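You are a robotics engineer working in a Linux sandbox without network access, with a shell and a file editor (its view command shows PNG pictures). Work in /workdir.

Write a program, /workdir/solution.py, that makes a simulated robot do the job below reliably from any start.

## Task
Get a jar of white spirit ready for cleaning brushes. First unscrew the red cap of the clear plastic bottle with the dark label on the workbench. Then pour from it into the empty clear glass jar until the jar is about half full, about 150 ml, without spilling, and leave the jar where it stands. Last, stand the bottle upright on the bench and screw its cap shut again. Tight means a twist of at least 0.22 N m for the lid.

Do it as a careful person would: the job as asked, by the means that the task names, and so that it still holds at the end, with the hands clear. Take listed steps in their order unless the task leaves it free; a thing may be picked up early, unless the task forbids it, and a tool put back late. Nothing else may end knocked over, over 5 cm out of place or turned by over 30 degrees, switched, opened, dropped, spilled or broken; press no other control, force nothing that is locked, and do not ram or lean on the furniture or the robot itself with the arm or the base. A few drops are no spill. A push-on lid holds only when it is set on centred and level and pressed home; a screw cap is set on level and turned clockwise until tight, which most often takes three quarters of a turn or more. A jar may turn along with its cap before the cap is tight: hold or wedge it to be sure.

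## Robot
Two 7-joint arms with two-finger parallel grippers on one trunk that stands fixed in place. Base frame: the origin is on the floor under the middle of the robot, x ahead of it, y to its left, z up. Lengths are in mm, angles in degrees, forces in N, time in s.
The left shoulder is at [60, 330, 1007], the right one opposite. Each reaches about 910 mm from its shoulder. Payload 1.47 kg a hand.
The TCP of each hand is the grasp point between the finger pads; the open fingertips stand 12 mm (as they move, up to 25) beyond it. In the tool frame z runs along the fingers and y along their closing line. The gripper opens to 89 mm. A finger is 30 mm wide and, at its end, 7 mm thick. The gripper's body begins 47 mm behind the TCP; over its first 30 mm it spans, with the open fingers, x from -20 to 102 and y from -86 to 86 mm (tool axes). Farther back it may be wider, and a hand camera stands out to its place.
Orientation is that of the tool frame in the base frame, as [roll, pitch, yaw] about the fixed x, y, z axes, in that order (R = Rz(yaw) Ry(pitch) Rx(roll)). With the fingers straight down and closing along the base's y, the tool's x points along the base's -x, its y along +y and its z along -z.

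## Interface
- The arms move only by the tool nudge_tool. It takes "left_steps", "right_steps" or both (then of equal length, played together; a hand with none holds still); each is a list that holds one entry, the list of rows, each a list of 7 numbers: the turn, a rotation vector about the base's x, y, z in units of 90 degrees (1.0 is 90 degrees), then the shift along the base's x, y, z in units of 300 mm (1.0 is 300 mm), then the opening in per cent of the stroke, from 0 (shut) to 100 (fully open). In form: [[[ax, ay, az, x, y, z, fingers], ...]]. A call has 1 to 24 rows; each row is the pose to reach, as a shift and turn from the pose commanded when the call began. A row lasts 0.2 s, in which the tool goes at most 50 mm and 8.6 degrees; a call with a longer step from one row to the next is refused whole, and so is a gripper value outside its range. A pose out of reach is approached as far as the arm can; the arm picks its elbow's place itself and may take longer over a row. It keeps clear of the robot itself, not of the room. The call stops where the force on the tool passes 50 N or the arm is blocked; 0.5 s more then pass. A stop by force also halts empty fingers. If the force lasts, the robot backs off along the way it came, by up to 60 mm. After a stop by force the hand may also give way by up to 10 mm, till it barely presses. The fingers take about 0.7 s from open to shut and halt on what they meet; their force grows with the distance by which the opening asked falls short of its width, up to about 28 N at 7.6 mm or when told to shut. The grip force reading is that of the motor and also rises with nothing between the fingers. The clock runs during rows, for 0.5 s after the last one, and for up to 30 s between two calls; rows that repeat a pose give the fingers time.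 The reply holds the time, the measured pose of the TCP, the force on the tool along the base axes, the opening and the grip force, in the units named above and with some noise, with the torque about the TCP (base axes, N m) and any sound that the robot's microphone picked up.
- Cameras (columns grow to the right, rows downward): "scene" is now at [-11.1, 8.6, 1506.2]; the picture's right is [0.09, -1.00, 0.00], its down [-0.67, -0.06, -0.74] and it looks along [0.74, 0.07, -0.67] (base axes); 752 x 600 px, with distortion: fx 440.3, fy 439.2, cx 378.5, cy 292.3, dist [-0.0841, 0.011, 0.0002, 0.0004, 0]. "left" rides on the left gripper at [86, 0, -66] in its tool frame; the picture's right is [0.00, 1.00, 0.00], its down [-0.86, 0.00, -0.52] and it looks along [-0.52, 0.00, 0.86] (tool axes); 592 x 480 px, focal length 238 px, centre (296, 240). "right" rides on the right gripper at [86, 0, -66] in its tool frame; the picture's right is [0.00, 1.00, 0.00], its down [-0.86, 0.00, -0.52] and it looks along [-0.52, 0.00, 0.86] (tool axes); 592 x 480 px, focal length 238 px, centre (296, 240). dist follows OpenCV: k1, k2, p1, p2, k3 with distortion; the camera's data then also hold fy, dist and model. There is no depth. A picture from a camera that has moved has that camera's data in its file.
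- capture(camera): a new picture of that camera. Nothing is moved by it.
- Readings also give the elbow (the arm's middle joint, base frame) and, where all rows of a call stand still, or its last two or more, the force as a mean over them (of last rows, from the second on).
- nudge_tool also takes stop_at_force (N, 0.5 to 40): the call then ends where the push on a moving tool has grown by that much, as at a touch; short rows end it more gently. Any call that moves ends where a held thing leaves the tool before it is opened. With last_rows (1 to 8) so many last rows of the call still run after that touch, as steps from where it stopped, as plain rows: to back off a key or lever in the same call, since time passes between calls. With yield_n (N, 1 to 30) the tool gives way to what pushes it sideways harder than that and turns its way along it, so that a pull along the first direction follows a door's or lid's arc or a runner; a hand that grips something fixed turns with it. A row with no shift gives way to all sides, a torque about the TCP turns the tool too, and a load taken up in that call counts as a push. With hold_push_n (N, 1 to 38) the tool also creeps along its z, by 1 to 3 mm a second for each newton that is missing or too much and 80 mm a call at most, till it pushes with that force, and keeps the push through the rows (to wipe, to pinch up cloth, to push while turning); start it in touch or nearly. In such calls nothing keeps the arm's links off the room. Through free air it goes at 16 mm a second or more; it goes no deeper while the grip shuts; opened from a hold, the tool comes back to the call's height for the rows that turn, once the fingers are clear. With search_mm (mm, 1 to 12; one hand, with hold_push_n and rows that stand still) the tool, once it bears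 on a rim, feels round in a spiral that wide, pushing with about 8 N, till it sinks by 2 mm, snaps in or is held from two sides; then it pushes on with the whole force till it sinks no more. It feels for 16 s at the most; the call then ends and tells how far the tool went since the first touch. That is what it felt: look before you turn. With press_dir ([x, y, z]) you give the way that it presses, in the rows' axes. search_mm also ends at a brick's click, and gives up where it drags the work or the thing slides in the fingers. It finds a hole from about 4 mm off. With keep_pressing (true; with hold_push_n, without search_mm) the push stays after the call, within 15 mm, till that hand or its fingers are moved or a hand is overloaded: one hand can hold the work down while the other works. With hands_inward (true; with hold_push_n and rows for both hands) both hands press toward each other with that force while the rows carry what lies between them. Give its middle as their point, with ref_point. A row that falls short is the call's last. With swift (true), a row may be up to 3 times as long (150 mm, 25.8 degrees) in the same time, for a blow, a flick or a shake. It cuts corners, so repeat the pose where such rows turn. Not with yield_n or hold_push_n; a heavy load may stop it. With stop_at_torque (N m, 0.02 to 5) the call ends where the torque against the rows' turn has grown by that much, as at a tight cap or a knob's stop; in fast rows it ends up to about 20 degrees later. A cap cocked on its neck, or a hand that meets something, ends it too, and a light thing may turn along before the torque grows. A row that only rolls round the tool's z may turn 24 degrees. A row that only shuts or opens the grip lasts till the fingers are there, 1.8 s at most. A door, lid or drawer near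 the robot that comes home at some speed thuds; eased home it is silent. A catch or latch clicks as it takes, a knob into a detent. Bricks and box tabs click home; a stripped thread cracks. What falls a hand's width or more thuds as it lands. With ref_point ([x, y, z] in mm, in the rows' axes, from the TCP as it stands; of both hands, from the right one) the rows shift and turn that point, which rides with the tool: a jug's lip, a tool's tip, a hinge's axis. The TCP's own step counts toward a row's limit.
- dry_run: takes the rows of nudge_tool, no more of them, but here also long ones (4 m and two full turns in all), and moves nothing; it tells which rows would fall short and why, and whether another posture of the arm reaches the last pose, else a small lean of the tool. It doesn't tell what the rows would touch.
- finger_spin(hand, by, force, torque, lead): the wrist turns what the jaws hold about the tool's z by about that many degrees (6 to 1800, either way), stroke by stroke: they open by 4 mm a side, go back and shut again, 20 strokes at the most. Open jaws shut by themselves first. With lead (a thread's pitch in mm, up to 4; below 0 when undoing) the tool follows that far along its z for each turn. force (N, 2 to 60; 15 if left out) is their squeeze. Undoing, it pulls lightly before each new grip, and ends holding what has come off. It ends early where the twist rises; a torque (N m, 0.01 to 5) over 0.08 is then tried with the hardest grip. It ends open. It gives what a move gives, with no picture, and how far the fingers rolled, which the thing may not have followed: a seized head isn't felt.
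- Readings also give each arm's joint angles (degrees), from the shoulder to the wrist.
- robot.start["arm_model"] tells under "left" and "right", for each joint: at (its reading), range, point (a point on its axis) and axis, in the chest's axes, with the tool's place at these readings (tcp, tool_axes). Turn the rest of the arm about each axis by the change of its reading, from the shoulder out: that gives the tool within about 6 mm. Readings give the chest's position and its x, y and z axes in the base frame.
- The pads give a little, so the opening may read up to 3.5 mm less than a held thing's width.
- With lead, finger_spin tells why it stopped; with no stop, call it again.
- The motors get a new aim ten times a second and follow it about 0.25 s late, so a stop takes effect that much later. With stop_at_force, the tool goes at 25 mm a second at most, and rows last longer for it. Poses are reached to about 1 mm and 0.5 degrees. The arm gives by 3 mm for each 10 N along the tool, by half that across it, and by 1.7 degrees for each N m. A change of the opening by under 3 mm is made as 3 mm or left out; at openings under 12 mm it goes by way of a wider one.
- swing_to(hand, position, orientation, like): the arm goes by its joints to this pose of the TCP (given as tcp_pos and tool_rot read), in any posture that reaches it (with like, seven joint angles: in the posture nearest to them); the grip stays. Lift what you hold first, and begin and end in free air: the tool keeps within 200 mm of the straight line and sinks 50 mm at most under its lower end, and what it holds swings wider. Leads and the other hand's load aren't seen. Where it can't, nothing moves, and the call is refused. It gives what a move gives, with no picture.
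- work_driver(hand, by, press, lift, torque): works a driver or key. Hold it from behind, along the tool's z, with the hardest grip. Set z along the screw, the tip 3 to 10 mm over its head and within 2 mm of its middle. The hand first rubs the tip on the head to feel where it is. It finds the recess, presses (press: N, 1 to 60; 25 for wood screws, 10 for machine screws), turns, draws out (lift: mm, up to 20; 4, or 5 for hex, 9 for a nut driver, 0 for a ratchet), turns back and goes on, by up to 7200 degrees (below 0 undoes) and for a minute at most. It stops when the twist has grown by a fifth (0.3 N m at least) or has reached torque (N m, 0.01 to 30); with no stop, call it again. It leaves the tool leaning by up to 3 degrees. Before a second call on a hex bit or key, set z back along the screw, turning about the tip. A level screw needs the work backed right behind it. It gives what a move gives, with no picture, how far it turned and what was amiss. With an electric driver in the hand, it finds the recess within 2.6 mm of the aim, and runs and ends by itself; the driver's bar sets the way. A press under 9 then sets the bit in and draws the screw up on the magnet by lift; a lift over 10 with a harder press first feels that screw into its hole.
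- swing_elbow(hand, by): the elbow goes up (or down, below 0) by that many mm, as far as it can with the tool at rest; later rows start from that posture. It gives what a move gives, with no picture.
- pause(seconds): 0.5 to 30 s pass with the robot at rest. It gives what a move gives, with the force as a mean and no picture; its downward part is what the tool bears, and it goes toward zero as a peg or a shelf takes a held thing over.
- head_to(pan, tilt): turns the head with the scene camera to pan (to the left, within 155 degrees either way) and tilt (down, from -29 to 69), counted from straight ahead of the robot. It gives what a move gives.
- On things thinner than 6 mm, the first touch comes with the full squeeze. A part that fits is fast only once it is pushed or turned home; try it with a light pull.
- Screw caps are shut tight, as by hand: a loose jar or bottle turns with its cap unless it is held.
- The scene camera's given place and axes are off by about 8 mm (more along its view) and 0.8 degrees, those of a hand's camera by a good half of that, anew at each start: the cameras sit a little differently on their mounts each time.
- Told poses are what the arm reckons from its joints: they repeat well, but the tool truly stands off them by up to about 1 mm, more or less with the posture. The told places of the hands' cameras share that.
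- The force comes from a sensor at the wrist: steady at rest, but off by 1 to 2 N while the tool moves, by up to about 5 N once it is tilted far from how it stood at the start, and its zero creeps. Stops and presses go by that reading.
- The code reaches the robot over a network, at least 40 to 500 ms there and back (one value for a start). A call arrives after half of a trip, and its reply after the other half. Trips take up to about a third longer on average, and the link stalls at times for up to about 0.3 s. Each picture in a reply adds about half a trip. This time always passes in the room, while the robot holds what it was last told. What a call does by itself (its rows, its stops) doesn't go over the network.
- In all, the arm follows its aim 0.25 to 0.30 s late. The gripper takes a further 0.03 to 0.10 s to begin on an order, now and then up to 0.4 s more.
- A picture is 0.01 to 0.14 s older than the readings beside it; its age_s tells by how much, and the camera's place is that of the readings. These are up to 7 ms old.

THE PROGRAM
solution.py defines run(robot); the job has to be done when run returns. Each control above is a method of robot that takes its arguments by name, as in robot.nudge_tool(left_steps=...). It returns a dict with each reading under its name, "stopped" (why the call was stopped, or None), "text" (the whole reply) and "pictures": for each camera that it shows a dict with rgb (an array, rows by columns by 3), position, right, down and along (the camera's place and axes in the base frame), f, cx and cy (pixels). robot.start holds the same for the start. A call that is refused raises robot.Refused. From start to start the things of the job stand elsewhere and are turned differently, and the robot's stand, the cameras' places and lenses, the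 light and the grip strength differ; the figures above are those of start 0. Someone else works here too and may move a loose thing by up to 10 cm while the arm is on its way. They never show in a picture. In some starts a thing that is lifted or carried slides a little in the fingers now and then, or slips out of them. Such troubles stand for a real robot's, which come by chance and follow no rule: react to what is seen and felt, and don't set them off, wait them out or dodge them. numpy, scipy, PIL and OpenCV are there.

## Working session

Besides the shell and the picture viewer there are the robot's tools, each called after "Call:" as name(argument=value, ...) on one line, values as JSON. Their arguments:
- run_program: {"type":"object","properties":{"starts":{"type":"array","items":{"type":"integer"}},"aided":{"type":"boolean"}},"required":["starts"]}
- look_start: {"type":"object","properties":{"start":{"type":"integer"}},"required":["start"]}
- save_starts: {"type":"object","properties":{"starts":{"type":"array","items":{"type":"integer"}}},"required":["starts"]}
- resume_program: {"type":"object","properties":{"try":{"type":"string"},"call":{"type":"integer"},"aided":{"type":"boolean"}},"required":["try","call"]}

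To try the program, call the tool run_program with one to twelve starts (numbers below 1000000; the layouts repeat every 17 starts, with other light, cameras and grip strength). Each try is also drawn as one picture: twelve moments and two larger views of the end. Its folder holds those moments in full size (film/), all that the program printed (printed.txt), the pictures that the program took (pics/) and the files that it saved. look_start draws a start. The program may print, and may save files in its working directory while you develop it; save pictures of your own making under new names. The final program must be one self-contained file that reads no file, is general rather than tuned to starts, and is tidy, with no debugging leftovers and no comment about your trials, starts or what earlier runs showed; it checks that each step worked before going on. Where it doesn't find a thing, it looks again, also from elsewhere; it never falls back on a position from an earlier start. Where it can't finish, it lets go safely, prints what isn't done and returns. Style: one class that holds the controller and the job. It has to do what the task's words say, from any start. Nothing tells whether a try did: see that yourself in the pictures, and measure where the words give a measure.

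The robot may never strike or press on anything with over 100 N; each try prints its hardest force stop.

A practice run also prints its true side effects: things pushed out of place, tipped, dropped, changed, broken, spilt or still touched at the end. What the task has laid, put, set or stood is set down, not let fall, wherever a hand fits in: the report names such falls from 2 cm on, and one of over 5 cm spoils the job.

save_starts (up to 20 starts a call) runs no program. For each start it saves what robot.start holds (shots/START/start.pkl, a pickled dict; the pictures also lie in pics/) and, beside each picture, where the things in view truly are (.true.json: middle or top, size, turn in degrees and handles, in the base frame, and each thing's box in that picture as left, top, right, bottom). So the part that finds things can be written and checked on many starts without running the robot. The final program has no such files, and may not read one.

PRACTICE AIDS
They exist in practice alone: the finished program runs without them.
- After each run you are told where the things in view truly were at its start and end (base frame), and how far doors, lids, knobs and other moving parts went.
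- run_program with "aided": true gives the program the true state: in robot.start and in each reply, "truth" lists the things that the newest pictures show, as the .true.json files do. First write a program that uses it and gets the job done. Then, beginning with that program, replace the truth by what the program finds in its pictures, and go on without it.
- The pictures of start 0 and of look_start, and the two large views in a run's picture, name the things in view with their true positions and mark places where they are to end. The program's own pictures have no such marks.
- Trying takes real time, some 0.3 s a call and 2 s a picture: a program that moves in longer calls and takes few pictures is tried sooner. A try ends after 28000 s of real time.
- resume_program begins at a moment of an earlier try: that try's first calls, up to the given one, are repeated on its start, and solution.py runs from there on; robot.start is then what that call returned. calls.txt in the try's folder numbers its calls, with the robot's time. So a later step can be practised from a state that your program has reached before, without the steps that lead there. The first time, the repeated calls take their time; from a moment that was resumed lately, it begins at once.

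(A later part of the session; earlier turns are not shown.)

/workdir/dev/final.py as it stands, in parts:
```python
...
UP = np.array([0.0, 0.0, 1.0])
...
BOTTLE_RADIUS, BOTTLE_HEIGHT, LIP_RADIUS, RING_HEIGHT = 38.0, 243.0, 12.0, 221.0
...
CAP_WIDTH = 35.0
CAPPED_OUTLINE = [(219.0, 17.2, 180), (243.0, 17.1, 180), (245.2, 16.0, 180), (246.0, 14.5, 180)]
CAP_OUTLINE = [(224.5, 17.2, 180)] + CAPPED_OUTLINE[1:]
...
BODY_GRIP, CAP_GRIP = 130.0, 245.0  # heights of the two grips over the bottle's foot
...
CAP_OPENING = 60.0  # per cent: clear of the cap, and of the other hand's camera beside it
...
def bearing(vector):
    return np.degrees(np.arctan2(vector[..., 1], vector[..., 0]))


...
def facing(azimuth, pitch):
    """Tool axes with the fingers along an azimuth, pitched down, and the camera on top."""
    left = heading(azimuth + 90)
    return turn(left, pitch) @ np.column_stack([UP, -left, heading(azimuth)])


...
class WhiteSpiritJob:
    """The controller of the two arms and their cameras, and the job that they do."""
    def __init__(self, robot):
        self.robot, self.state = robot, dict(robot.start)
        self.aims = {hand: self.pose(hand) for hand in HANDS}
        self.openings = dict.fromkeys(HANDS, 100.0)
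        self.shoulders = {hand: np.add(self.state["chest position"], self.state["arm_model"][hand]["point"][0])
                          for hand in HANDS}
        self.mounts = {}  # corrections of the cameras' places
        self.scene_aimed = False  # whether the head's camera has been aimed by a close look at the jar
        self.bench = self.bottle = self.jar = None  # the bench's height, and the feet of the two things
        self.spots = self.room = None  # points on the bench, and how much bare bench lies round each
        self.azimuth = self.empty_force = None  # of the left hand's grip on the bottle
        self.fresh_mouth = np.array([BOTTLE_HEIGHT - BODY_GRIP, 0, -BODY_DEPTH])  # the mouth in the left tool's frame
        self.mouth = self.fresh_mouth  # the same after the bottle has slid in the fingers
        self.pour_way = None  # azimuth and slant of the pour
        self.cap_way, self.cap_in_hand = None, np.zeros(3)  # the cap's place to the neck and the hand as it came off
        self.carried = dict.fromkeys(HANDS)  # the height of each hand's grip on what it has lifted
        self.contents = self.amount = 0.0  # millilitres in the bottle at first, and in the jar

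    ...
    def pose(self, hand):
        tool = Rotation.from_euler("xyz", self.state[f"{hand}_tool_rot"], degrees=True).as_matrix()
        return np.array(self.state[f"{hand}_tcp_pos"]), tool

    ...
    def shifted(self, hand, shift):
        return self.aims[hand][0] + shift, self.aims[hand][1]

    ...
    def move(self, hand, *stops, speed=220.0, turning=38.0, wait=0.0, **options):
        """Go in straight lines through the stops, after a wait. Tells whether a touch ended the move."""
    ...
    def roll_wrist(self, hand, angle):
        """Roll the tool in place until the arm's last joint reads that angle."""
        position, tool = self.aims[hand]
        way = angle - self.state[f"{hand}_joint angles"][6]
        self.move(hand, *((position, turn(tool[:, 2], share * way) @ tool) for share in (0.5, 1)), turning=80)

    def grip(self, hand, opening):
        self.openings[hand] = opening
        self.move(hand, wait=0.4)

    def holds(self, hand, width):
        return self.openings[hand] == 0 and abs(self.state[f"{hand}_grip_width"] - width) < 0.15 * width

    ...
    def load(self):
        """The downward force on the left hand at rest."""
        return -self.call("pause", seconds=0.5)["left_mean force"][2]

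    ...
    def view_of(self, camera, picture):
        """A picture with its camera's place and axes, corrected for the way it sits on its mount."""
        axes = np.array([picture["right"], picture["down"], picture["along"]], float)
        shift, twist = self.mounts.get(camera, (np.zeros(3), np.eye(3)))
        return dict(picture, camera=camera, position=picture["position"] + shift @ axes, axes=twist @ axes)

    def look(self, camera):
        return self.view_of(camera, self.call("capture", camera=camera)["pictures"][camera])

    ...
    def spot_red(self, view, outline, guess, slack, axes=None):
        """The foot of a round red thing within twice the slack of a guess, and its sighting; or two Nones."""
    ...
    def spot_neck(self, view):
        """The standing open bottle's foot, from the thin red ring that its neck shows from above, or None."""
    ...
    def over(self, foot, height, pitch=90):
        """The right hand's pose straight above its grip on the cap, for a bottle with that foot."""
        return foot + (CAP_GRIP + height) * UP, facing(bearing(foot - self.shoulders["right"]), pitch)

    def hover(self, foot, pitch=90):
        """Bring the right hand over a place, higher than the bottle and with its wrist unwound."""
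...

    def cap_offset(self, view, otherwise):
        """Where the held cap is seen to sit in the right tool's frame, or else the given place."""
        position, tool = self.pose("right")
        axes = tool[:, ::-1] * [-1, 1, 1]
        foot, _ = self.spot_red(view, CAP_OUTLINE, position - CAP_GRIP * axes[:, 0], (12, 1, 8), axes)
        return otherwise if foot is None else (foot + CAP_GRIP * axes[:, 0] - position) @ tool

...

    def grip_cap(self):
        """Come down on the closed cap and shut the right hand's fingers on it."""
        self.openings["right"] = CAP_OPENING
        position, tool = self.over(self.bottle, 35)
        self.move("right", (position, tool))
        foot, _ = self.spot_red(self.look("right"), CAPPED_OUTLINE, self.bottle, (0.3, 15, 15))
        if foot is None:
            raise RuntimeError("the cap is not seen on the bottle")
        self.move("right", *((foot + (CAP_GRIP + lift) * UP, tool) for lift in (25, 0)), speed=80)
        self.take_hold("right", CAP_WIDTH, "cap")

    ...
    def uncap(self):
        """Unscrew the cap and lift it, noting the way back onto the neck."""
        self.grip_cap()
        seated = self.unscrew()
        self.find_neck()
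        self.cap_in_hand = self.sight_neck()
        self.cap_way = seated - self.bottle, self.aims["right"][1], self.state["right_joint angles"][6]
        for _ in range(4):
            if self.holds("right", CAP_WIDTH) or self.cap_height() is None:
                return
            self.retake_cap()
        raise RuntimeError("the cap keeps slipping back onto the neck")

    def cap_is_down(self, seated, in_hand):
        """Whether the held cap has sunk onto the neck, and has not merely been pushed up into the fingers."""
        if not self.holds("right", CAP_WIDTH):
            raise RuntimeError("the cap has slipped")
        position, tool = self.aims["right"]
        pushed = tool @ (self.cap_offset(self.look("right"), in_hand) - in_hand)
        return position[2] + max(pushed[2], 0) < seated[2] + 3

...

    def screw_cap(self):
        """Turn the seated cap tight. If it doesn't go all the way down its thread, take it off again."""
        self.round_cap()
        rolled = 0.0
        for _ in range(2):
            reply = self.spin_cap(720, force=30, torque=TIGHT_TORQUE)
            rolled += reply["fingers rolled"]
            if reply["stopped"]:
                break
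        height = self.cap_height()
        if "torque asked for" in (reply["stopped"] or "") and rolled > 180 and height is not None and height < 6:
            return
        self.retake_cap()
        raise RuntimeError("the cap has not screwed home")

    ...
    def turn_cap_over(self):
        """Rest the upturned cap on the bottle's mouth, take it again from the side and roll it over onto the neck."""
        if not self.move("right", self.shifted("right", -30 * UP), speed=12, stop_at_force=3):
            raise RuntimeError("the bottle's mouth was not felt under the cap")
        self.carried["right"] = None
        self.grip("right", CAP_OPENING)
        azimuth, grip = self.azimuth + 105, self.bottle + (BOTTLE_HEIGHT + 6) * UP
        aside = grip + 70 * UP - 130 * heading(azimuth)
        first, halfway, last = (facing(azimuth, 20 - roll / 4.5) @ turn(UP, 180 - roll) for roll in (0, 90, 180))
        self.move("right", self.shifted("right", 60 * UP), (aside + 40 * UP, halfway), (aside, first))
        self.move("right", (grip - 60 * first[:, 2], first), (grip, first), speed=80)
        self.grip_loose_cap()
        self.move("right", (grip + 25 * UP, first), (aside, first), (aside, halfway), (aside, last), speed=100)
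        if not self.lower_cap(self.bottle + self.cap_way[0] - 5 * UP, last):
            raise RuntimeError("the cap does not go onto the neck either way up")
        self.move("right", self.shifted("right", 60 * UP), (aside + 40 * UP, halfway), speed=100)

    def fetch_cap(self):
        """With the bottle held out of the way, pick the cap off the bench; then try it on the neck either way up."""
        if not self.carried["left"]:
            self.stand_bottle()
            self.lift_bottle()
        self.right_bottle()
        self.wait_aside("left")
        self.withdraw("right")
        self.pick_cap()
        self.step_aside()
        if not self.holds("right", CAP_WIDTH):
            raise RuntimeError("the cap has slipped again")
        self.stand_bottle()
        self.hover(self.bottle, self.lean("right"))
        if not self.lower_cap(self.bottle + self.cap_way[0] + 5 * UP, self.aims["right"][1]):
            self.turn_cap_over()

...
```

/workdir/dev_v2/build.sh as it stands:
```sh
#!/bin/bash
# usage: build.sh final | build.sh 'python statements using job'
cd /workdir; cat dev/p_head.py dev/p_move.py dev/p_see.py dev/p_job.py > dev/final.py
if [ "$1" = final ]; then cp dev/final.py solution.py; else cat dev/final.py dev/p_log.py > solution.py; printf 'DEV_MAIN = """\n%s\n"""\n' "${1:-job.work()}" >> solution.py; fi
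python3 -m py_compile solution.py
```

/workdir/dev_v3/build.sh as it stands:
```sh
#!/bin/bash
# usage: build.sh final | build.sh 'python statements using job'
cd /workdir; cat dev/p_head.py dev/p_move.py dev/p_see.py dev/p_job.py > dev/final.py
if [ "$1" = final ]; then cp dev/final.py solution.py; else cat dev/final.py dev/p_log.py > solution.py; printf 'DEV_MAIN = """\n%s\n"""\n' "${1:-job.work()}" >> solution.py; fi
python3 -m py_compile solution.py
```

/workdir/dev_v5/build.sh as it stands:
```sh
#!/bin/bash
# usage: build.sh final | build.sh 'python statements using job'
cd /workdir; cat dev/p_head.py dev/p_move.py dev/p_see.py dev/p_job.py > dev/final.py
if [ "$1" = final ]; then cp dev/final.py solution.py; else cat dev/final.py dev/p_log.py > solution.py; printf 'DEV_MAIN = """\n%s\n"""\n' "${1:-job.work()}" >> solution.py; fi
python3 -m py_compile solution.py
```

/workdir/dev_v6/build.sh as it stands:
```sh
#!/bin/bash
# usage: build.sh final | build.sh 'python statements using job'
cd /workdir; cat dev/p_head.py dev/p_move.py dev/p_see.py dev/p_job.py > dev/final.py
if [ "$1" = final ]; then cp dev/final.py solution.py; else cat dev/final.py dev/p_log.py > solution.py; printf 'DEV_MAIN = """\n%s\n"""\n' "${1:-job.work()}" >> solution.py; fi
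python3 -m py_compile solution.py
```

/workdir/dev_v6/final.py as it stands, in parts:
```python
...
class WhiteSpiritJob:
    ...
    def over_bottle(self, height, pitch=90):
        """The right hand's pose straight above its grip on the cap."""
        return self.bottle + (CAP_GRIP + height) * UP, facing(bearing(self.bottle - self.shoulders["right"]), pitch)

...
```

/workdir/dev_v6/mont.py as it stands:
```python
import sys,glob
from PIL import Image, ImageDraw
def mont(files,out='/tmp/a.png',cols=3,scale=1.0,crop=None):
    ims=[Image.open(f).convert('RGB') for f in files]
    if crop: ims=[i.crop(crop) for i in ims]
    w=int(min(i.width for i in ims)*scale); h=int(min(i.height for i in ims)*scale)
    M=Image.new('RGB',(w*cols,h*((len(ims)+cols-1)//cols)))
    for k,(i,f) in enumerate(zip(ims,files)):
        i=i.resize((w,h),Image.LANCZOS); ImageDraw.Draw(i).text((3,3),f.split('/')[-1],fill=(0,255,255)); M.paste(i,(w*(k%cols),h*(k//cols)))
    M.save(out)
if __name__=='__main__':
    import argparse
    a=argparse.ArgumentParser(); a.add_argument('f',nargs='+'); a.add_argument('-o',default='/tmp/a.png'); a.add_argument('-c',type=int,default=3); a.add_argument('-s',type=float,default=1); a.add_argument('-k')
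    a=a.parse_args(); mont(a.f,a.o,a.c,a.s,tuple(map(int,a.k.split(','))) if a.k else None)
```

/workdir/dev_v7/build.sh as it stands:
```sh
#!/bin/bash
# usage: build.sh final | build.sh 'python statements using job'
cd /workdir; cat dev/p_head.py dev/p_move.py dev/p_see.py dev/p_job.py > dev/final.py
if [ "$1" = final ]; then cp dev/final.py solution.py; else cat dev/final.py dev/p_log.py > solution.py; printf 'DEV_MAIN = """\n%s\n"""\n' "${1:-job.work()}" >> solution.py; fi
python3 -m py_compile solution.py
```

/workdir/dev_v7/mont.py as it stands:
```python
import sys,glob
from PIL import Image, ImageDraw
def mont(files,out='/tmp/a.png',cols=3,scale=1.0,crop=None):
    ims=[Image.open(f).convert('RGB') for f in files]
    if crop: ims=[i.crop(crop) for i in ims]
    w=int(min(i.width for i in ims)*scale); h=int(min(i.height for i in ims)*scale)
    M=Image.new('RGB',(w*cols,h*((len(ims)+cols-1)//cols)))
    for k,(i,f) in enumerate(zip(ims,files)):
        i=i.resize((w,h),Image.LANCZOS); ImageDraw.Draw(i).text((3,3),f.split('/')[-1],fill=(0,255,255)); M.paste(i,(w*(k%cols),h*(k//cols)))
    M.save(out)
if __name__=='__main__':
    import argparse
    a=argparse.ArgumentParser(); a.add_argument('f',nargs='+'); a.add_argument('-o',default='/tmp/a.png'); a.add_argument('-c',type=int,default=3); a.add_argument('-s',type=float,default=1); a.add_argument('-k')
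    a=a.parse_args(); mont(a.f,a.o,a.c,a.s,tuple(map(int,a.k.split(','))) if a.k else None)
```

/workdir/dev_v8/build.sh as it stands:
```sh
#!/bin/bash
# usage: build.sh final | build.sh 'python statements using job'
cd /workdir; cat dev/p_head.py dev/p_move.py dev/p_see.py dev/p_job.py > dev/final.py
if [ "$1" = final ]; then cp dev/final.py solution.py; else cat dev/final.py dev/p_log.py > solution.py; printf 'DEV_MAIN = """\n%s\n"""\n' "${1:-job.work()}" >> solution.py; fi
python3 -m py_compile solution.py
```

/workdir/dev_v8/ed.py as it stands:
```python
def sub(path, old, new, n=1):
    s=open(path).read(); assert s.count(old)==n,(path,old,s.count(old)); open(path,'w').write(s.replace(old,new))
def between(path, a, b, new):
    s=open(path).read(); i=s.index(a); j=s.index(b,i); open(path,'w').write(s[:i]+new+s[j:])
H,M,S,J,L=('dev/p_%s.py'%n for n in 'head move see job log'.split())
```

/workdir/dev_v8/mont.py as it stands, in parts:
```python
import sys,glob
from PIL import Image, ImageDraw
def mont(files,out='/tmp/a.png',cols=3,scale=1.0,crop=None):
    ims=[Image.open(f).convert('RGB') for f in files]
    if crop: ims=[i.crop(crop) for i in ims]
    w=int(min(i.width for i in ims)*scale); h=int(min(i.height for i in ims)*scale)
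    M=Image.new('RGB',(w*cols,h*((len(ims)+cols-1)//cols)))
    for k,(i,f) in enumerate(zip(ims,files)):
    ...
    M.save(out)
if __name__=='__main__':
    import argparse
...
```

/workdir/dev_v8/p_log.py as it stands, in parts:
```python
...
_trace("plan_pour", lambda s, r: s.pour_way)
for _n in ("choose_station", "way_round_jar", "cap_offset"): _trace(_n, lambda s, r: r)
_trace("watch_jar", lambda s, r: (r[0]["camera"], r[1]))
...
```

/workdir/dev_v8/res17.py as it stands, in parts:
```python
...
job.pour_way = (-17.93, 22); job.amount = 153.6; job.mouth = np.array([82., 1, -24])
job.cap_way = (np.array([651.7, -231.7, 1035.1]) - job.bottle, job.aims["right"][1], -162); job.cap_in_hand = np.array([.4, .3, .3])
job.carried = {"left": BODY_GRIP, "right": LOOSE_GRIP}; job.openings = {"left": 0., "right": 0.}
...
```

```bash
cd /workdir && cut -c1-230 runs/034_start17/printed.txt | head -120
```

```text
real start 23:29:32
#1 [3s] t=151.1 capture scene TRUE bottle=[711, 122, 1051]/15 sh jar=[646, 0, 834]/0 lid=[652, -231, 1070]/0
    aim_scene_camera True
#2 [3s] t=151.1 capture scene TRUE bottle=[711, 122, 1051]/15 sh jar=[646, 0, 834]/0 lid=[652, -231, 1070]/0
#3 [3s] t=151.1 capture right TRUE bottle=[711, 122, 1051]/15 sh jar=[646, 0, 834]/0 lid=[652, -231, 1070]/0
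#4 [3s] t=153.8 nudge_tool right p=[651.7, -231.3, 1079.9] F=[-0.54, 0.11, -0.24] w=72.7/53.3 q=[-25, 43, 69, 58, -40, 101, -162] {'heard': 'thud'}
#5 [3s] t=155.4 nudge_tool right p=[651.8, -231.2, 1079.9] F=[-0.55, 0.14, -0.23] w=72.7/0.0 q=[-25, 43, 69, 58, -40, 101, -162]
#6 [6s] t=157.9 nudge_tool left p=[679.2, 399.5, 1189.7] F=[-0.2, 2.0, -2.5] w=72.7/0.0 q=[53, 52, -99, 120, -32, -67, 78]
#7 [3s] t=159.5 nudge_tool right p=[651.9, -231.1, 1079.8] F=[-0.54, -0.02, -0.24] w=72.7/53.3 q=[-25, 43, 69, 58, -40, 101, -162]
#8 [8s] t=162.8 nudge_tool right p=[651.7, -232.0, 1080.8] F=[-0.4, -0.1, 0.0] w=72.7/53.3 q=[-15, 33, 41, 60, -21, 94, 12]
#9 [8s] t=165.1 nudge_tool right p=[520.3, -280.1, 1190.3] F=[0.6, -2.5, -1.4] w=72.7/88.9 q=[-32, -33, 24, 123, 37, 55, -40]
#10 [2s] t=165.1 capture right TRUE bottle=[688, 399, 1153]/15 sh jar=[646, 0, 834]/0 lid=[647, -238, 791]/0
#11 [2s] t=165.1 capture scene TRUE bottle=[688, 399, 1154]/15 sh jar=[646, 0, 834]/0 lid=[647, -238, 791]/0
    find_cap [ 648.7 -240.2  780.4]
#12 [7s] t=168.7 nudge_tool right p=[648.1, -240.1, 956.0] F=[-0.4, 0.2, -0.3] w=72.7/52.9 q=[-25, 32, 45, 85, -23, 73, 14]
#13 [2s] t=168.7 capture right TRUE bottle=[688, 399, 1153]/15 sh jar=[646, 0, 834]/0 lid=[647, -238, 791]/0
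#14 [9s] t=173.4 nudge_tool right p=[647.7, -238.7, 865.7] F=[-0.2, 0.3, 0.0] w=72.7/52.9 q=[-23, 36, 41, 93, -27, 61, 16]
#15 [1s] t=173.4 capture right TRUE bottle=[688, 399, 1153]/15 sh jar=[646, 0, 834]/0 lid=[647, -238, 791]/0
#16 [6s] t=177.0 nudge_tool right p=[647.9, -238.1, 804.6] F=[-0.1, 0.2, -0.2] w=72.7/52.9 q=[-22, 42, 39, 95, -31, 54, 19]
#17 [4s] t=178.4 nudge_tool right p=[647.9, -237.9, 804.8] F=[-0.17, 0.1, -0.23] w=72.7/33.8 q=[-22, 42, 39, 95, -31, 54, 19]
#18 [12s] t=182.1 nudge_tool right p=[647.7, -237.7, 1081.6] F=[-0.2, 0.0, 0.0] w=72.7/33.8 q=[-18, 32, 44, 62, -22, 93, 11]
#19 [6s] t=184.2 nudge_tool right p=[659.8, -420.6, 1081.3] F=[-0.3, -0.4, 0.3] w=72.7/33.8 q=[-31, 34, 39, 57, -20, 95, 10]
#20 [2s] t=184.2 capture scene TRUE bottle=[688, 399, 1154]/15 sh jar=[646, 0, 834]/0 lid=[660, -420, 1051]/0
    aim_scene_camera True
    track_jar (array([645. ,  -1. , 781.3]), array([645. ,  -1. , 781.3]))
#21 [14s] t=188.9 nudge_tool left p=[624.8, -215.9, 1087.8] F=[0.1, 1.3, -3.9] w=72.7/33.8 q=[87, 73, -85, 91, -11, -40, 82]
#22 [2s] t=188.9 capture left TRUE bottle=[632, -220, 1051]/15 sh jar=[646, 0, 834]/0 lid=[660, -420, 1052]/0
    find_mouth (True, array([ 82.7,  -0.2, -22.2]))
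#23 [8s] t=191.8 nudge_tool left p=[629.5, -216.1, 975.0] F=[0.8, 1.2, -3.5] w=72.7/33.8 q=[86, 90, -83, 91, 8, -43, 79]
#24 [11s] t=195.4 nudge_tool left p=[629.7, -215.5, 944.1] F=[0.8, 1.5, -1.5] w=72.7/33.8 q=[85, 94, -82, 89, 13, -43, 78] STOP: stopped in row 14 (left hand): the force on the tool changed by as much as was asked
#25 [5s] t=196.8 nudge_tool left p=[629.7, -215.5, 944.2] F=[0.66, 1.52, -1.42] w=88.6/33.8 q=[85, 94, -82, 90, 12, -43, 78]
#26 [3s] t=198.0 nudge_tool left p=[629.7, -215.5, 944.2] F=[0.61, 1.57, -1.34] w=88.6/33.8 q=[85, 94, -82, 90, 12, -43, 78]
#27 [4s] t=199.3 nudge_tool left p=[585.7, -182.0, 943.8] F=[0.8, 1.5, -1.4] w=88.6/33.8 q=[94, 92, -80, 106, 12, -50, 78]
#28 [2s] t=199.3 capture left TRUE bottle=[661, -240, 901]/0 sh jar=[646, 0, 834]/0 lid=[660, -420, 1051]/0
    find_neck (True, array([ 659.2, -239. ,  780.4]))
#29 [4s] t=201.3 nudge_tool left p=[619.0, -209.1, 910.0] F=[0.6, 1.6, -1.6] w=88.6/33.8 q=[87, 98, -81, 92, 17, -44, 78]
#30 [2s] t=201.3 capture left TRUE bottle=[661, -240, 901]/0 sh jar=[646, 0, 834]/0 lid=[660, -420, 1052]/0
    find_neck (True, array([ 659.3, -238.6,  780.7]))
#31 [5s] t=203.5 nudge_tool left p=[663.0, -241.8, 910.4] F=[0.6, 1.5, -1.5] w=88.6/33.8 q=[76, 99, -84, 72, 19, -35, 75]
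#32 [6s] t=205.5 nudge_tool left p=[663.2, -241.6, 910.4] F=[0.73, 1.71, -1.5] w=72.7/33.8 q=[76, 99, -84, 72, 19, -35, 75]
#33 [2s] t=205.5 capture left TRUE bottle=[661, -240, 902]/0 sh jar=[646, 0, 834]/0 lid=[660, -420, 1052]/0
    find_neck (True, array([ 659.9, -239.5,  780.8]))
#34 [9s] t=208.2 nudge_tool right p=[659.9, -240.5, 1081.1] F=[-0.3, -0.4, -0.4] w=72.7/33.8 q=[-14, 35, 41, 57, -22, 95, 10]
#35 [4s] t=209.4 nudge_tool right p=[660.2, -239.1, 1063.8] F=[0.1, 0.3, 1.6] w=72.7/33.8 q=[-16, 34, 41, 62, -22, 91, 11]
#36 [2s] t=209.4 capture right TRUE bottle=[661, -240, 902]/0 sh jar=[646, 0, 834]/0 lid=[661, -239, 1034]/0
    cap_offset [ 2.2 -0.6 19.6]
#37 [5s] t=211.1 nudge_tool right p=[660.2, -238.8, 1063.8] F=[-0.1, 0.1, 0.9] w=72.7/33.8 q=[-16, 34, 41, 61, -22, 92, 11] STOP: stopped in row 3 (right hand): the force on the tool changed by as much as was asked
#38 [2s] t=211.1 capture right TRUE bottle=[661, -240, 902]/0 sh jar=[646, 0, 834]/0 lid=[661, -239, 1034]/0
    cap_offset [ 2.2 -0.6 19.6]
    cap_is_down False
#39 [39s] t=220.7 nudge_tool right p=[662.1, -240.9, 1048.4] F=[-1.48, -0.17, 6.47] w=72.7/33.8 q=[-16, 34, 40, 64, -21, 89, 10] STOP: stopped in row 3 (right hand): it sank and bears again, or is held from two sides {'the right t
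#40 [3s] t=220.7 capture right TRUE bottle=[662, -240, 902]/0 sh jar=[646, 0, 834]/0 lid=[662, -241, 1019]/0
    cap_offset [ 6.2 -0.5 16.5]
    cap_is_down False
#41 [41s] t=238.5 nudge_tool right p=[667.0, -239.4, 1048.8] F=[-1.1, -0.59, 7.57] w=72.7/33.8 q=[-14, 35, 38, 61, -21, 90, 10] {'the right tool went since the first touch': [5.0, 1.2, 0.3]}
#42 [2s] t=238.5 capture right TRUE bottle=[664, -239, 902]/1 sh jar=[646, 0, 834]/0 lid=[667, -239, 1019]/1
    cap_offset [ 6.4 -0.6 16.3]
    cap_is_down False
#43 [4s] t=241.0 nudge_tool right p=[662.6, -240.2, 1066.0] F=[-0.3, 0.2, -0.6] w=72.7/33.8 q=[-14, 34, 38, 60, -20, 92, 10]
    lower_cap False
#44 [2s] t=242.5 nudge_tool right p=[662.4, -239.9, 1063.7] F=[-0.2, 0.2, 0.0] w=72.7/33.8 q=[-14, 33, 38, 61, -20, 91, 10] STOP: stopped in row 4 (right hand): the force on the tool changed by as much as was asked
#45 [2s] t=244.1 nudge_tool right p=[662.4, -239.9, 1063.7] F=[-0.26, 0.23, -0.15] w=72.7/53.3 q=[-14, 33, 38, 61, -20, 91, 10]
#46 [9s] t=250.4 nudge_tool right p=[611.2, -359.5, 1112.6] F=[-0.5, -4.0, 0.0] w=72.7/53.3 q=[-75, 14, 53, 108, 68, 76, 38]
#47 [2s] t=251.9 nudge_tool right p=[611.2, -360.0, 1100.5] F=[-0.4, -3.6, 0.2] w=72.7/53.3 q=[-70, 16, 50, 104, 60, 77, 69]
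#48 [5s] t=254.7 nudge_tool right p=[660.2, -239.4, 1031.3] F=[-0.6, -3.7, 0.3] w=72.7/53.3 q=[-56, 25, 53, 108, 63, 55, 66]
#49 [2s] t=256.3 nudge_tool right p=[660.4, -239.8, 1031.0] F=[0.65, -4.25, 0.91] w=72.7/33.8 q=[-56, 25, 53, 108, 64, 54, 65]
#50 [10s] t=261.8 nudge_tool right p=[611.0, -360.5, 1100.8] F=[-0.8, -4.5, 0.1] w=72.7/33.5 q=[-79, 27, 58, 110, 74, 78, -47]
#51 [6s] t=264.8 nudge_tool right p=[611.0, -359.6, 1100.9] F=[-1.1, -4.5, 0.4] w=72.7/33.5 q=[-79, 42, 61, 110, 76, 82, -131]
#52 [6s] t=267.5 nudge_tool right p=[661.4, -239.0, 1055.4] F=[-1.3, -4.9, 0.5] w=72.7/33.5 q=[-62, 50, 61, 108, 82, 68, -141]
#53 [2s] t=267.5 capture right TRUE bottle=[662, -240, 902]/0 sh jar=[646, 0, 834]/0 lid=[661, -241, 1068]/178
    cap_offset [0. 0. 0.]
#54 [8s] t=271.8 nudge_tool right p=[661.3, -238.7, 1025.1] F=[-1.2, -4.8, 0.3] w=72.7/33.5 q=[-61, 53, 59, 108, 81, 68, -144]
#55 [1s] t=271.8 capture right TRUE bottle=[662, -240, 902]/0 sh jar=[646, 0, 834]/0 lid=[661, -241, 1038]/178
    cap_offset [0. 0. 0.]
    cap_is_down True
#56 [3s] t=273.7 nudge_tool right p=[661.4, -239.1, 1025.0] F=[-1.25, -4.84, 0.57] w=72.7/53.6 q=[-61, 53, 58, 108, 80, 69, -144]
    lower_cap True
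#57 [9s] t=277.7 nudge_tool right p=[610.5, -360.4, 1140.7] F=[-0.8, -4.3, 0.3] w=72.7/53.6 q=[-80, 24, 60, 106, 71, 80, -26]
#58 [2s] t=278.8 nudge_tool right p=[610.6, -360.2, 1140.6] F=[-0.73, -4.38, 0.22] w=72.7/53.6 q=[-80, 24, 60, 106, 71, 80, -26]
#59 [9s] t=282.9 nudge_tool right p=[660.7, -240.7, 1081.4] F=[-0.5, 0.0, -0.4] w=72.7/53.6 q=[-14, 34, 39, 57, -21, 95, 10]
#60 [2s] t=282.9 capture right TRUE bottle=[662, -240, 902]/0 sh jar=[646, 0, 834]/0 lid=[661, -241, 1034]/180
    cap_height None
#61 [4s] t=285.3 nudge_tool right p=[660.2, -239.3, 1081.5] F=[-0.51, -0.06, -0.48] w=72.7/53.6 q=[-14, 34, 39, 57, -21, 95, 10]
#62 [2s] t=286.5 nudge_tool right p=[660.8, -239.8, 1081.2] F=[-0.4, 0.4, -0.4] w=72.7/53.6 q=[-12, 34, 37, 56, -20, 95, 19]
#63 [5s] t=288.9 nudge_tool right p=[519.8, -279.9, 1191.1] F=[0.8, -2.2, -1.3] w=72.7/88.9 q=[-31, -32, 24, 123, 37, 55, -40]
Trying again: closing the bottle, as the cap is not on the neck.
#64 [2s] t=290.4 nudge_tool right p=[519.9, -279.8, 1191.0] F=[0.83, -2.14, -1.36] w=72.7/53.6 q=[-31, -32, 24, 122, 37, 55, -40]
#65 [7s] t=293.3 nudge_tool right p=[659.6, -240.1, 1082.8] F=[-0.2, 0.1, -0.4] w=72.7/53.6 q=[-15, 35, 42, 57, -23, 95, 11]
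#66 [2s] t=293.3 capture right TRUE bottle=[662, -240, 902]/0 sh jar=[646, 0, 834]/0 lid=[660, -241, 1034]/180
    cap_height None
#67 [2s] t=293.3 capture left TRUE bottle=[662, -240, 902]/0 sh jar=[646, 0, 834]/0 lid=[660, -241, 1034]/180
    find_neck (True, array([ 660.1, -239. ,  780.9]))
#68 [7s] t=297.4 nudge_tool right p=[660.0, -419.6, 1082.0] F=[-0.4, 0.2, -0.5] w=72.7/53.6 q=[-29, 34, 35, 56, -19, 95, 9]
#69 [5s] t=299.6 nudge_tool left p=[663.5, -241.1, 945.4] F=[0.9, 1.4, -2.4] w=73.1/53.6 q=[77, 93, -82, 74, 13, -36, 75]
#70 [3s] t=299.6 capture left TRUE bottle=[669, -244, 902]/2 sh jar=[646, 0, 834]/0 lid=[628, -243, 969]/126
    find_mouth (True, array([80. ,  4.1,  5.1]))
The bottle has slid in the fingers; taking it afresh.
#71 [4s] t=301.6 nudge_tool left p=[663.6, -240.9, 945.3] F=[1.2, 0.8, -1.6] w=73.1/53.6 q=[77, 93, -81, 74, 13, -36, 75] STOP: stopped in row 3 (left hand): the force on the tool changed by as much as was asked
#72 [3s] t=303.0 nudge_tool left p=[663.6, -240.9, 945.3] F=[0.87, 1.35, -1.67] w=88.9/53.6 q=[77, 93, -81, 74, 13, -36, 75]
#73 [2s] t=304.2 nudge_tool left p=[663.6, -240.9, 945.3] F=[0.88, 1.37, -1.68] w=88.9/53.6 q=[77, 93, -81, 74, 13, -36, 75]
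#74 [3s] t=305.6 nudge_tool left p=[619.7, -207.8, 945.1] F=[1.1, 1.5, -1.5] w=88.9/53.6 q=[87, 90, -79, 93, 12, -45, 74] {'heard': 'thud, thud'}
#75 [2s] t=305.6 capture left TRUE bottle=[671, -239, 901]/0 sh jar=[646, 0, 834]/0
    find_neck (True, array([ 670.3, -239.5,  780. ]))
#76 [3s] t=307.3 nudge_tool left p=[630.9, -209.3, 910.2] F=[0.8, 1.4, -1.6] w=88.9/53.6 q=[84, 96, -79, 88, 18, -44, 74] {'heard': 'thud'}
#77 [1s] t=307.3 capture left TRUE bottle=[671, -239, 901]/0 sh jar=[646, 0, 834]/0
    find_neck (True, array([ 669.5, -238.9,  780.3]))
#78 [3s] t=309.4 nudge_tool left p=[673.2, -241.7, 910.3] F=[0.9, 1.4, -1.4] w=88.9/53.6 q=[73, 98, -82, 68, 20, -34, 71]
#79 [3s] t=311.0 nudge_tool left p=[673.1, -242.2, 910.2] F=[1.03, 1.62, -1.42] w=72.7/53.6 q=[73, 98, -82, 68, 20, -34, 71]
#80 [5s] t=313.2 nudge_tool left p=[672.8, -242.6, 945.3] F=[1.0, 1.4, -3.8] w=72.7/53.6 q=[74, 93, -80, 71, 14, -35, 72]
#81 [2s] t=313.2 capture left TRUE bottle=[671, -241, 937]/0 sh jar=[646, 0, 834]/0
    find_mouth (True, array([114.2,   1.5,  -2.4]))
#82 [12s] t=319.1 nudge_tool left p=[673.4, -242.7, 1058.9] F=[0.7, 1.7, -2.8] w=72.7/53.6 q=[74, 76, -77, 72, -6, -34, 76]
#83 [2s] t=319.1 capture left TRUE bottle=[671, -240, 1044]/1 sh jar=[646, 0, 834]/0
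    find_mouth (True, array([106.9,   1. ,  -5.3]))
#84 [3s] t=320.8 pause left p=[673.4, -242.6, 1058.6] F=[0.81, 1.77, -3.75] w=72.7/53.6 q=[74, 76, -77, 73, -6, -34, 76]
    weigh 267
    lift_bottle (420, 84.9)
#85 [9s] t=324.9 nudge_tool left p=[679.5, 399.8, 1189.7] F=[0.1, 2.2, -2.7] w=72.7/53.6 q=[53, 47, -97, 120, -33, -65, 73]
#86 [2s] t=326.1 nudge_tool right p=[660.9, -419.7, 1081.9] F=[-0.34, 0.0, -0.21] w=72.7/53.6 q=[-28, 34, 35, 56, -19, 95, 9]
#87 [2s] t=327.3 nudge_tool right p=[660.9, -420.0, 1082.1] F=[-0.1, 0.1, 0.0] w=72.7/53.6 q=[-27, 33, 33, 56, -18, 95, 19]
```

View /workdir/runs/034_start17/film.png

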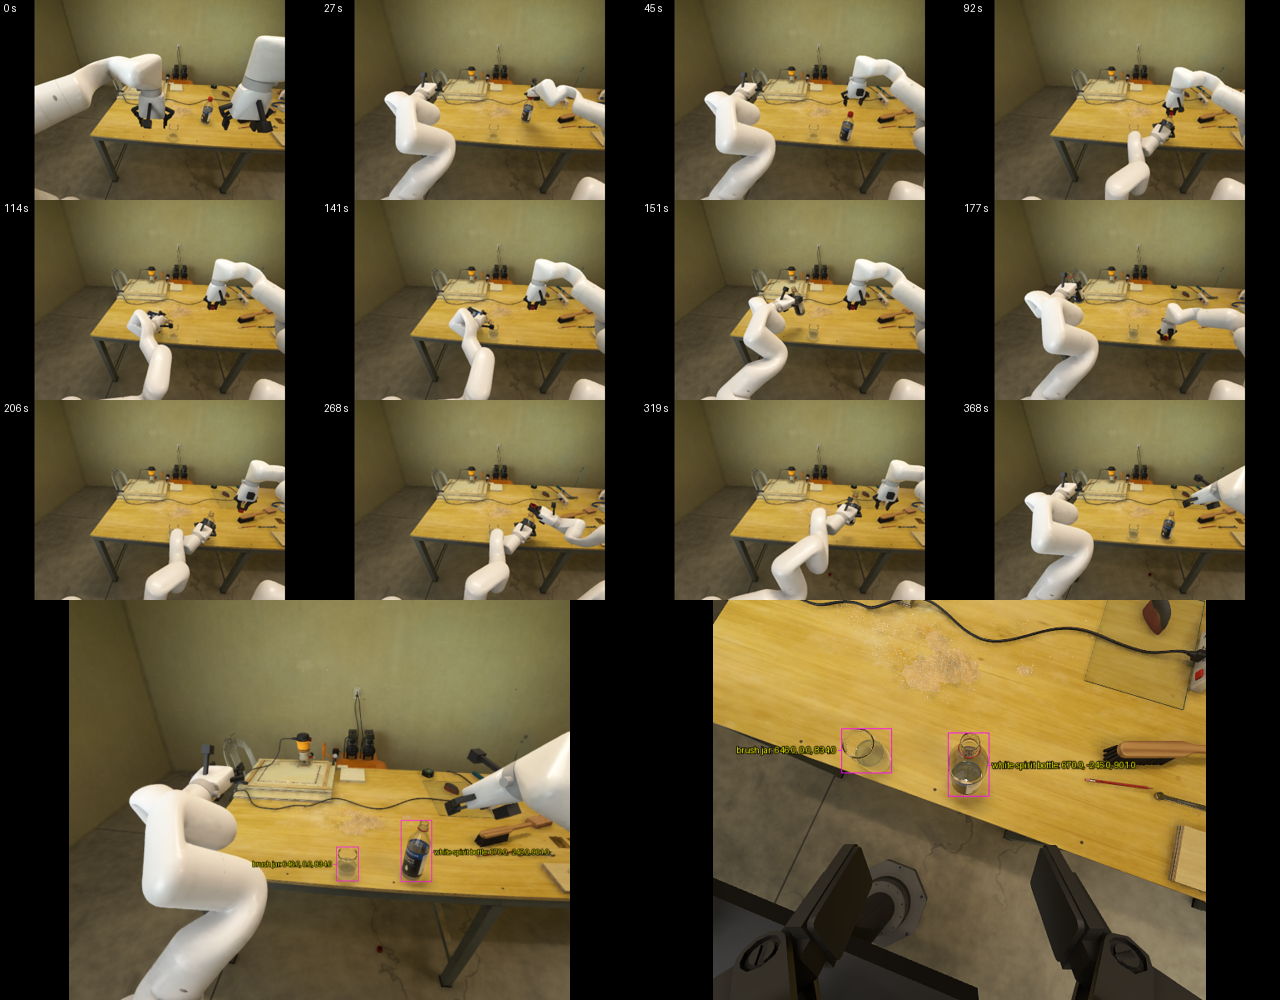

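```bash
cd /workdir && cat > /tmp/e.py <<'EOF'
import sys; sys.path.insert(0,'dev')
from ed import *
between(J,'    def cap_offset(self','    def grip_cap(self','''    def cap_shift(self, view, otherwise):
        """How far the held cap is seen to sit from its usual place in the right hand, or else the given shift."""
        position, tool = self.pose("right")
        usual = position - CAP_GRIP * UP
        foot, _ = self.spot_red(view, CAP_OUTLINE, usual, (13, 1, 8), facing(bearing(tool[:, 1]) + 90, 0))
        return otherwise if foot is None else foot - usual

    def sight_neck(self, expected_shift):
        """With the cap held over the neck, see both in one picture. Gives the cap's shift in the hand."""
        view = self.look("right")
        neck = self.spot_neck(view)
        if neck is not None:
            self.bottle = neck
        return self.cap_shift(view, expected_shift)

''')
sub(J,'''        self.cap_in_hand = self.sight_neck()
        self.cap_way = seated - self.bottle, self.aims["right"][1], self.state["right_joint angles"][6]
''','''        shift = self.sight_neck(np.zeros(3))
        self.cap_way = seated - self.bottle, shift, self.state["right_joint angles"][6]
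''')
between(J,'    def cap_is_down(self','    def screw_cap(self','''    def cap_is_down(self, seated, shift):
        """Whether the held cap has sunk onto the neck, and has not merely been pushed up into the fingers."""
        if not self.holds("right", CAP_WIDTH):
            raise RuntimeError("the cap has slipped")
        pushed = self.cap_shift(self.look("right"), shift) - shift
        return self.aims["right"][0][2] + max(pushed[2], 0) < seated[2] + 3

    def lower_cap(self, hanging=0.0):
        """Set the cap, held over the neck and about so much lower than at first, on it and let go.

        It feels for the way in if the cap lands on the lip. Tells whether the cap sits.
        """
        offset, first_shift, _ = self.cap_way
        shift = self.sight_neck(first_shift - hanging * UP)
        seated, tool = self.bottle + offset + first_shift - shift, self.aims["right"][1]
        above = seated * [1, 1, 0] + max(seated[2] + 22, self.bench + BOTTLE_HEIGHT + 30) * UP
        self.move("right", (above + 10 * UP, tool), (above, tool), speed=80)
        self.move("right", (seated - 6 * UP, tool), speed=10, stop_at_force=3)
        searches = [4, 8]
        while not self.cap_is_down(seated, shift):
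            if not searches:
                self.move("right", self.shifted("right", 10 * UP), (above + 10 * UP, tool), speed=60)
                return False
            self.move("right", wait=0.6, hold_push_n=8, search_mm=searches.pop(0), press_dir=[0, 0, -1])
        self.carried["right"] = None
        self.grip("right", CAP_OPENING)
        return True

    def seat_cap(self):
        """Put the cap back on the neck the way it came off."""
        self.hover(self.bottle)
        self.roll_wrist("right", np.clip(self.cap_way[2], -150, 150))
        if not self.holds("right", CAP_WIDTH):
            raise RuntimeError("the cap has slipped")
        if not self.lower_cap():
            raise RuntimeError("the cap does not go onto the neck")

''')
sub(J,'''(aside, last), speed=100)
        if not self.lower_cap(self.bottle + self.cap_way[0] - 5 * UP, last):''','''(aside, last), speed=100)
        self.move("right", (grip + 45 * UP, last), speed=100)
        if not self.lower_cap(hanging=-5):''')
sub(J,'''if not self.lower_cap(self.bottle + self.cap_way[0] + 5 * UP, self.aims["right"][1]):''','''if not self.lower_cap(hanging=5):''')
sub(M,'''        self.cap_way, self.cap_in_hand = None, np.zeros(3)  # the cap's place to the neck and the hand as it came off
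''','''        self.cap_way = None  # as the cap came off: the hand's place to the bottle, the cap's shift, the wrist's angle
''')
sub(L,'"cap_offset"','"cap_shift"')
sub('dev/res17.txt','job.aims["right"][1], -162); job.cap_in_hand = np.array([.4, .3, .3])','job.aims["right"][1] @ np.array([.4, .3, .3]), -162)')
s=open('dev/flip.txt').read().replace('job.over_bottle(','job.over(job.bottle, '); open('dev/flip.txt','w').write(s)
EOF
python3 /tmp/e.py && grep -n "cap_in_hand\|cap_offset" dev/p_*.py; dev/build.sh "$(cat dev/res17.txt dev/drop.txt dev/tail.txt)" && python3 dev/mock.py | grep -c "job is done"; awk 'length>120' dev/final.py; python3 - <<'EOF'
import sys,json,glob
exec(open('dev/final.py').read())
from PIL import Image
import re
np.set_printoptions(precision=1,suppress=True)
print(sorted(glob.glob('runs/034_start17/pics/*right.png')))
EOF
```

```text
17
['runs/034_start17/pics/124_right.png', 'runs/034_start17/pics/132_right.png', 'runs/034_start17/pics/135_right.png', 'runs/034_start17/pics/137_right.png', 'runs/034_start17/pics/161_right.png', 'runs/034_start17/pics/163_right.png', 'runs/034_start17/pics/166_right.png', 'runs/034_start17/pics/169_right.png', 'runs/034_start17/pics/182_right.png', 'runs/034_start17/pics/184_right.png', 'runs/034_start17/pics/190_right.png', 'runs/034_start17/pics/196_right.png', 'runs/034_start17/pics/221_right.png', 'runs/034_start17/pics/224_right.png']
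```

```bash
cd /workdir && cat > /tmp/t.py <<'EOF'
import sys,json,glob
exec(open('dev/final.py').read())
from PIL import Image
np.set_printoptions(precision=1,suppress=True)
j=WhiteSpiritJob.__new__(WhiteSpiritJob)
j.mounts={'right': (np.array([3.66, -1.48, 5.8]), np.array([[0.99997, -0.00577, -0.00479], [0.00576, 0.99998, -0.00202], [0.0048, 0.00199, 0.99999]]))}
j.bench=781.3; j.bottle=np.array([659.9,-239.5,780.8])
for n in (161,163,166,169,182,184,190):
    f=f'runs/034_start17/pics/{n}_right'; pic=json.load(open(f+'.json')); pic['rgb']=np.array(Image.open(f+'.png').convert('RGB'))
    A=np.array([pic['right'],pic['down'],pic['along']]); C=np.array([[0,1,0],[-.857,0,-.515],[-.515,0,.857]]); tool=A.T@C
    pos=np.array(pic['position'])-tool@[86,0,-66]
    j.pose=lambda h:(pos,tool); v=j.view_of('right',pic)
    print(n,pos,j.cap_shift(v,None),j.spot_neck(v), j.spot_red(v, CAPPED_OUTLINE, j.bottle, (15, 3, 3))[0])
EOF
python3 /tmp/t.py; python3 dev/mont.py runs/034_start17/pics/{161,166,182,184,190,196}_right.png -c 3 -s 0.8
```

```text
161 [ 660.4 -238.6 1063.3] [  1.9   0.3 -19.1] [ 663.2 -239.8  780.8] None
163 [ 660.5 -238.4 1063.4] None [ 663.4 -239.9  780.8] None
166 [ 661.9 -240.2 1048. ] [  6.    0.8 -16.2] None [ 666.1 -239.7  785.5]
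169 [ 667.  -238.5 1048.2] [  5.9   0.8 -15.8] None [ 670.6 -237.9  785.7]
182 [ 660.8 -239.1 1054.5] [-1.1 -2.4 25.8] [ 660.4 -240.   780.8] None
184 [ 660.8 -238.9 1024.3] None [ 660.3 -239.6  780.8] [ 661.7 -235.6  804.2]
190 [ 660.4 -239.9 1081.1] None [ 663.3 -239.8  780.8] None
```

View /tmp/a.png

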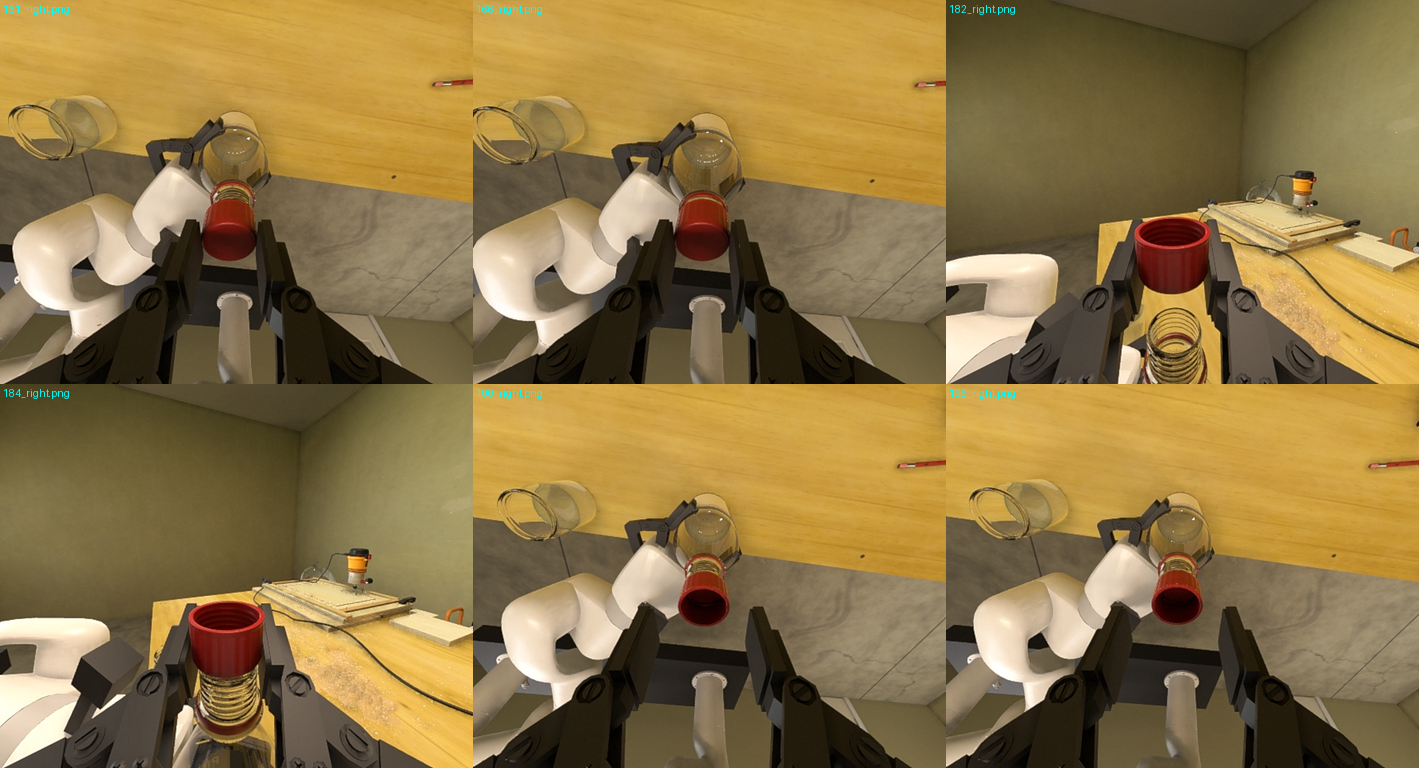

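Call:
resume_program(try="012_start17", call=101, aided=true)

```text
start 17: the program ran to its end; ended at 266 s after 55 calls; force stops 0; side effects: none; picture: runs/035_start17/film.png
truly, at the start (base frame, mm): white spirit bottle middle [841.0, -271.0, 901.0], turned -157.0 degrees; brush jar middle [646.0, 0.0, 834.0], turned -163.0 degrees
truly, at the end (base frame, mm): white spirit bottle middle [652.0, -238.0, 901.0], turned -142.0 degrees; brush jar middle [646.0, 0.0, 834.0], turned -163.0 degrees; lid middle [652.0, -238.0, 1016.0], turned -55.0 degrees
 -238.6, 1081.1] F=[-0.3, 0.4, 0.0] w=72.7/54.4 q=[-8, 30, 27, 60, -13, 93, 6]
#49 [2s] t=252.1 capture right TRUE bottle=[652, -239, 902]/0 sh jar=[646, 0, 834]/0 lid=[652, -239, 1016]/0
    cap_height 0.7362679694830376
#50 [3s] t=253.8 nudge_tool right p=[653.3, -239.1, 1081.3] F=[-0.11, 0.26, -0.2] w=72.7/54.4 q=[-8, 30, 27, 60, -13, 93, 6]
#51 [3s] t=254.9 nudge_tool right p=[653.3, -239.0, 1081.2] F=[-0.5, 0.2, -0.2] w=72.7/54.4 q=[-6, 30, 24, 60, -12, 93, 20]
#52 [7s] t=257.6 nudge_tool right p=[519.9, -280.5, 1190.0] F=[0.3, -2.1, -1.3] w=72.7/88.9 q=[-16, -30, 13, 124, 27, 51, -33]
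#53 [3s] t=259.2 nudge_tool left p=[654.4, -241.1, 910.7] F=[1.18, 1.42, -1.29] w=88.9/88.9 q=[78, 99, -82, 74, 20, -36, 74]
#54 [2s] t=260.6 nudge_tool left p=[594.7, -195.3, 911.6] F=[1.2, 1.6, -1.3] w=88.9/88.9 q=[92, 96, -78, 99, 18, -47, 76]
#55 [9s] t=265.5 nudge_tool left p=[679.6, 400.4, 1189.9] F=[0.4, 2.1, -0.4] w=88.9/88.9 q=[53, 49, -97, 120, -33, -66, 75]
closed True
real end 23:46:49
```

```bash
cd /workdir && sed -n 20,55p runs/035_start17/printed.txt | cut -c1-200 | grep -E "cap_|spot_|lower|STOP|TRUE" ; dev/build.sh "$(cat dev/res17.txt; sed 's/SPOT_X/680/; s/SPOT_Y/-400/' dev/flip.txt; cat dev/tail.txt)"
```

```text
#20 [3s] t=184.6 capture scene TRUE bottle=[688, 399, 1153]/15 sh jar=[646, 0, 834]/0 lid=[659, -420, 1067]/0
#22 [3s] t=189.2 capture left TRUE bottle=[630, -219, 1044]/12 sh jar=[646, 0, 834]/0 lid=[659, -420, 1067]/0
#24 [10s] t=195.8 nudge_tool left p=[627.8, -218.2, 948.1] F=[1.1, 1.3, -1.5] w=72.7/33.8 q=[86, 93, -82, 90, 12, -42, 78] STOP: stopped in row 15 (left hand): the force on the tool changed by as much
#28 [2s] t=199.8 capture left TRUE bottle=[652, -237, 901]/0 sh jar=[646, 0, 834]/0 lid=[659, -420, 1067]/0
#30 [2s] t=201.8 capture left TRUE bottle=[652, -237, 901]/0 sh jar=[646, 0, 834]/0 lid=[659, -420, 1068]/0
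#33 [2s] t=205.8 capture left TRUE bottle=[652, -238, 902]/0 sh jar=[646, 0, 834]/0 lid=[659, -420, 1067]/0
#35 [2s] t=208.4 capture right TRUE bottle=[652, -238, 902]/0 sh jar=[646, 0, 834]/0 lid=[649, -240, 1069]/0
    spot_neck [ 653.4 -238.8  781. ]
    cap_shift [ 1.4  1.6 -1.1]
#38 [2s] t=213.6 capture right TRUE bottle=[652, -239, 902]/0 sh jar=[646, 0, 834]/0 lid=[651, -239, 1019]/0
    cap_shift [ 1.3  1.1 -1.7]
    cap_is_down True
    lower_cap True
```

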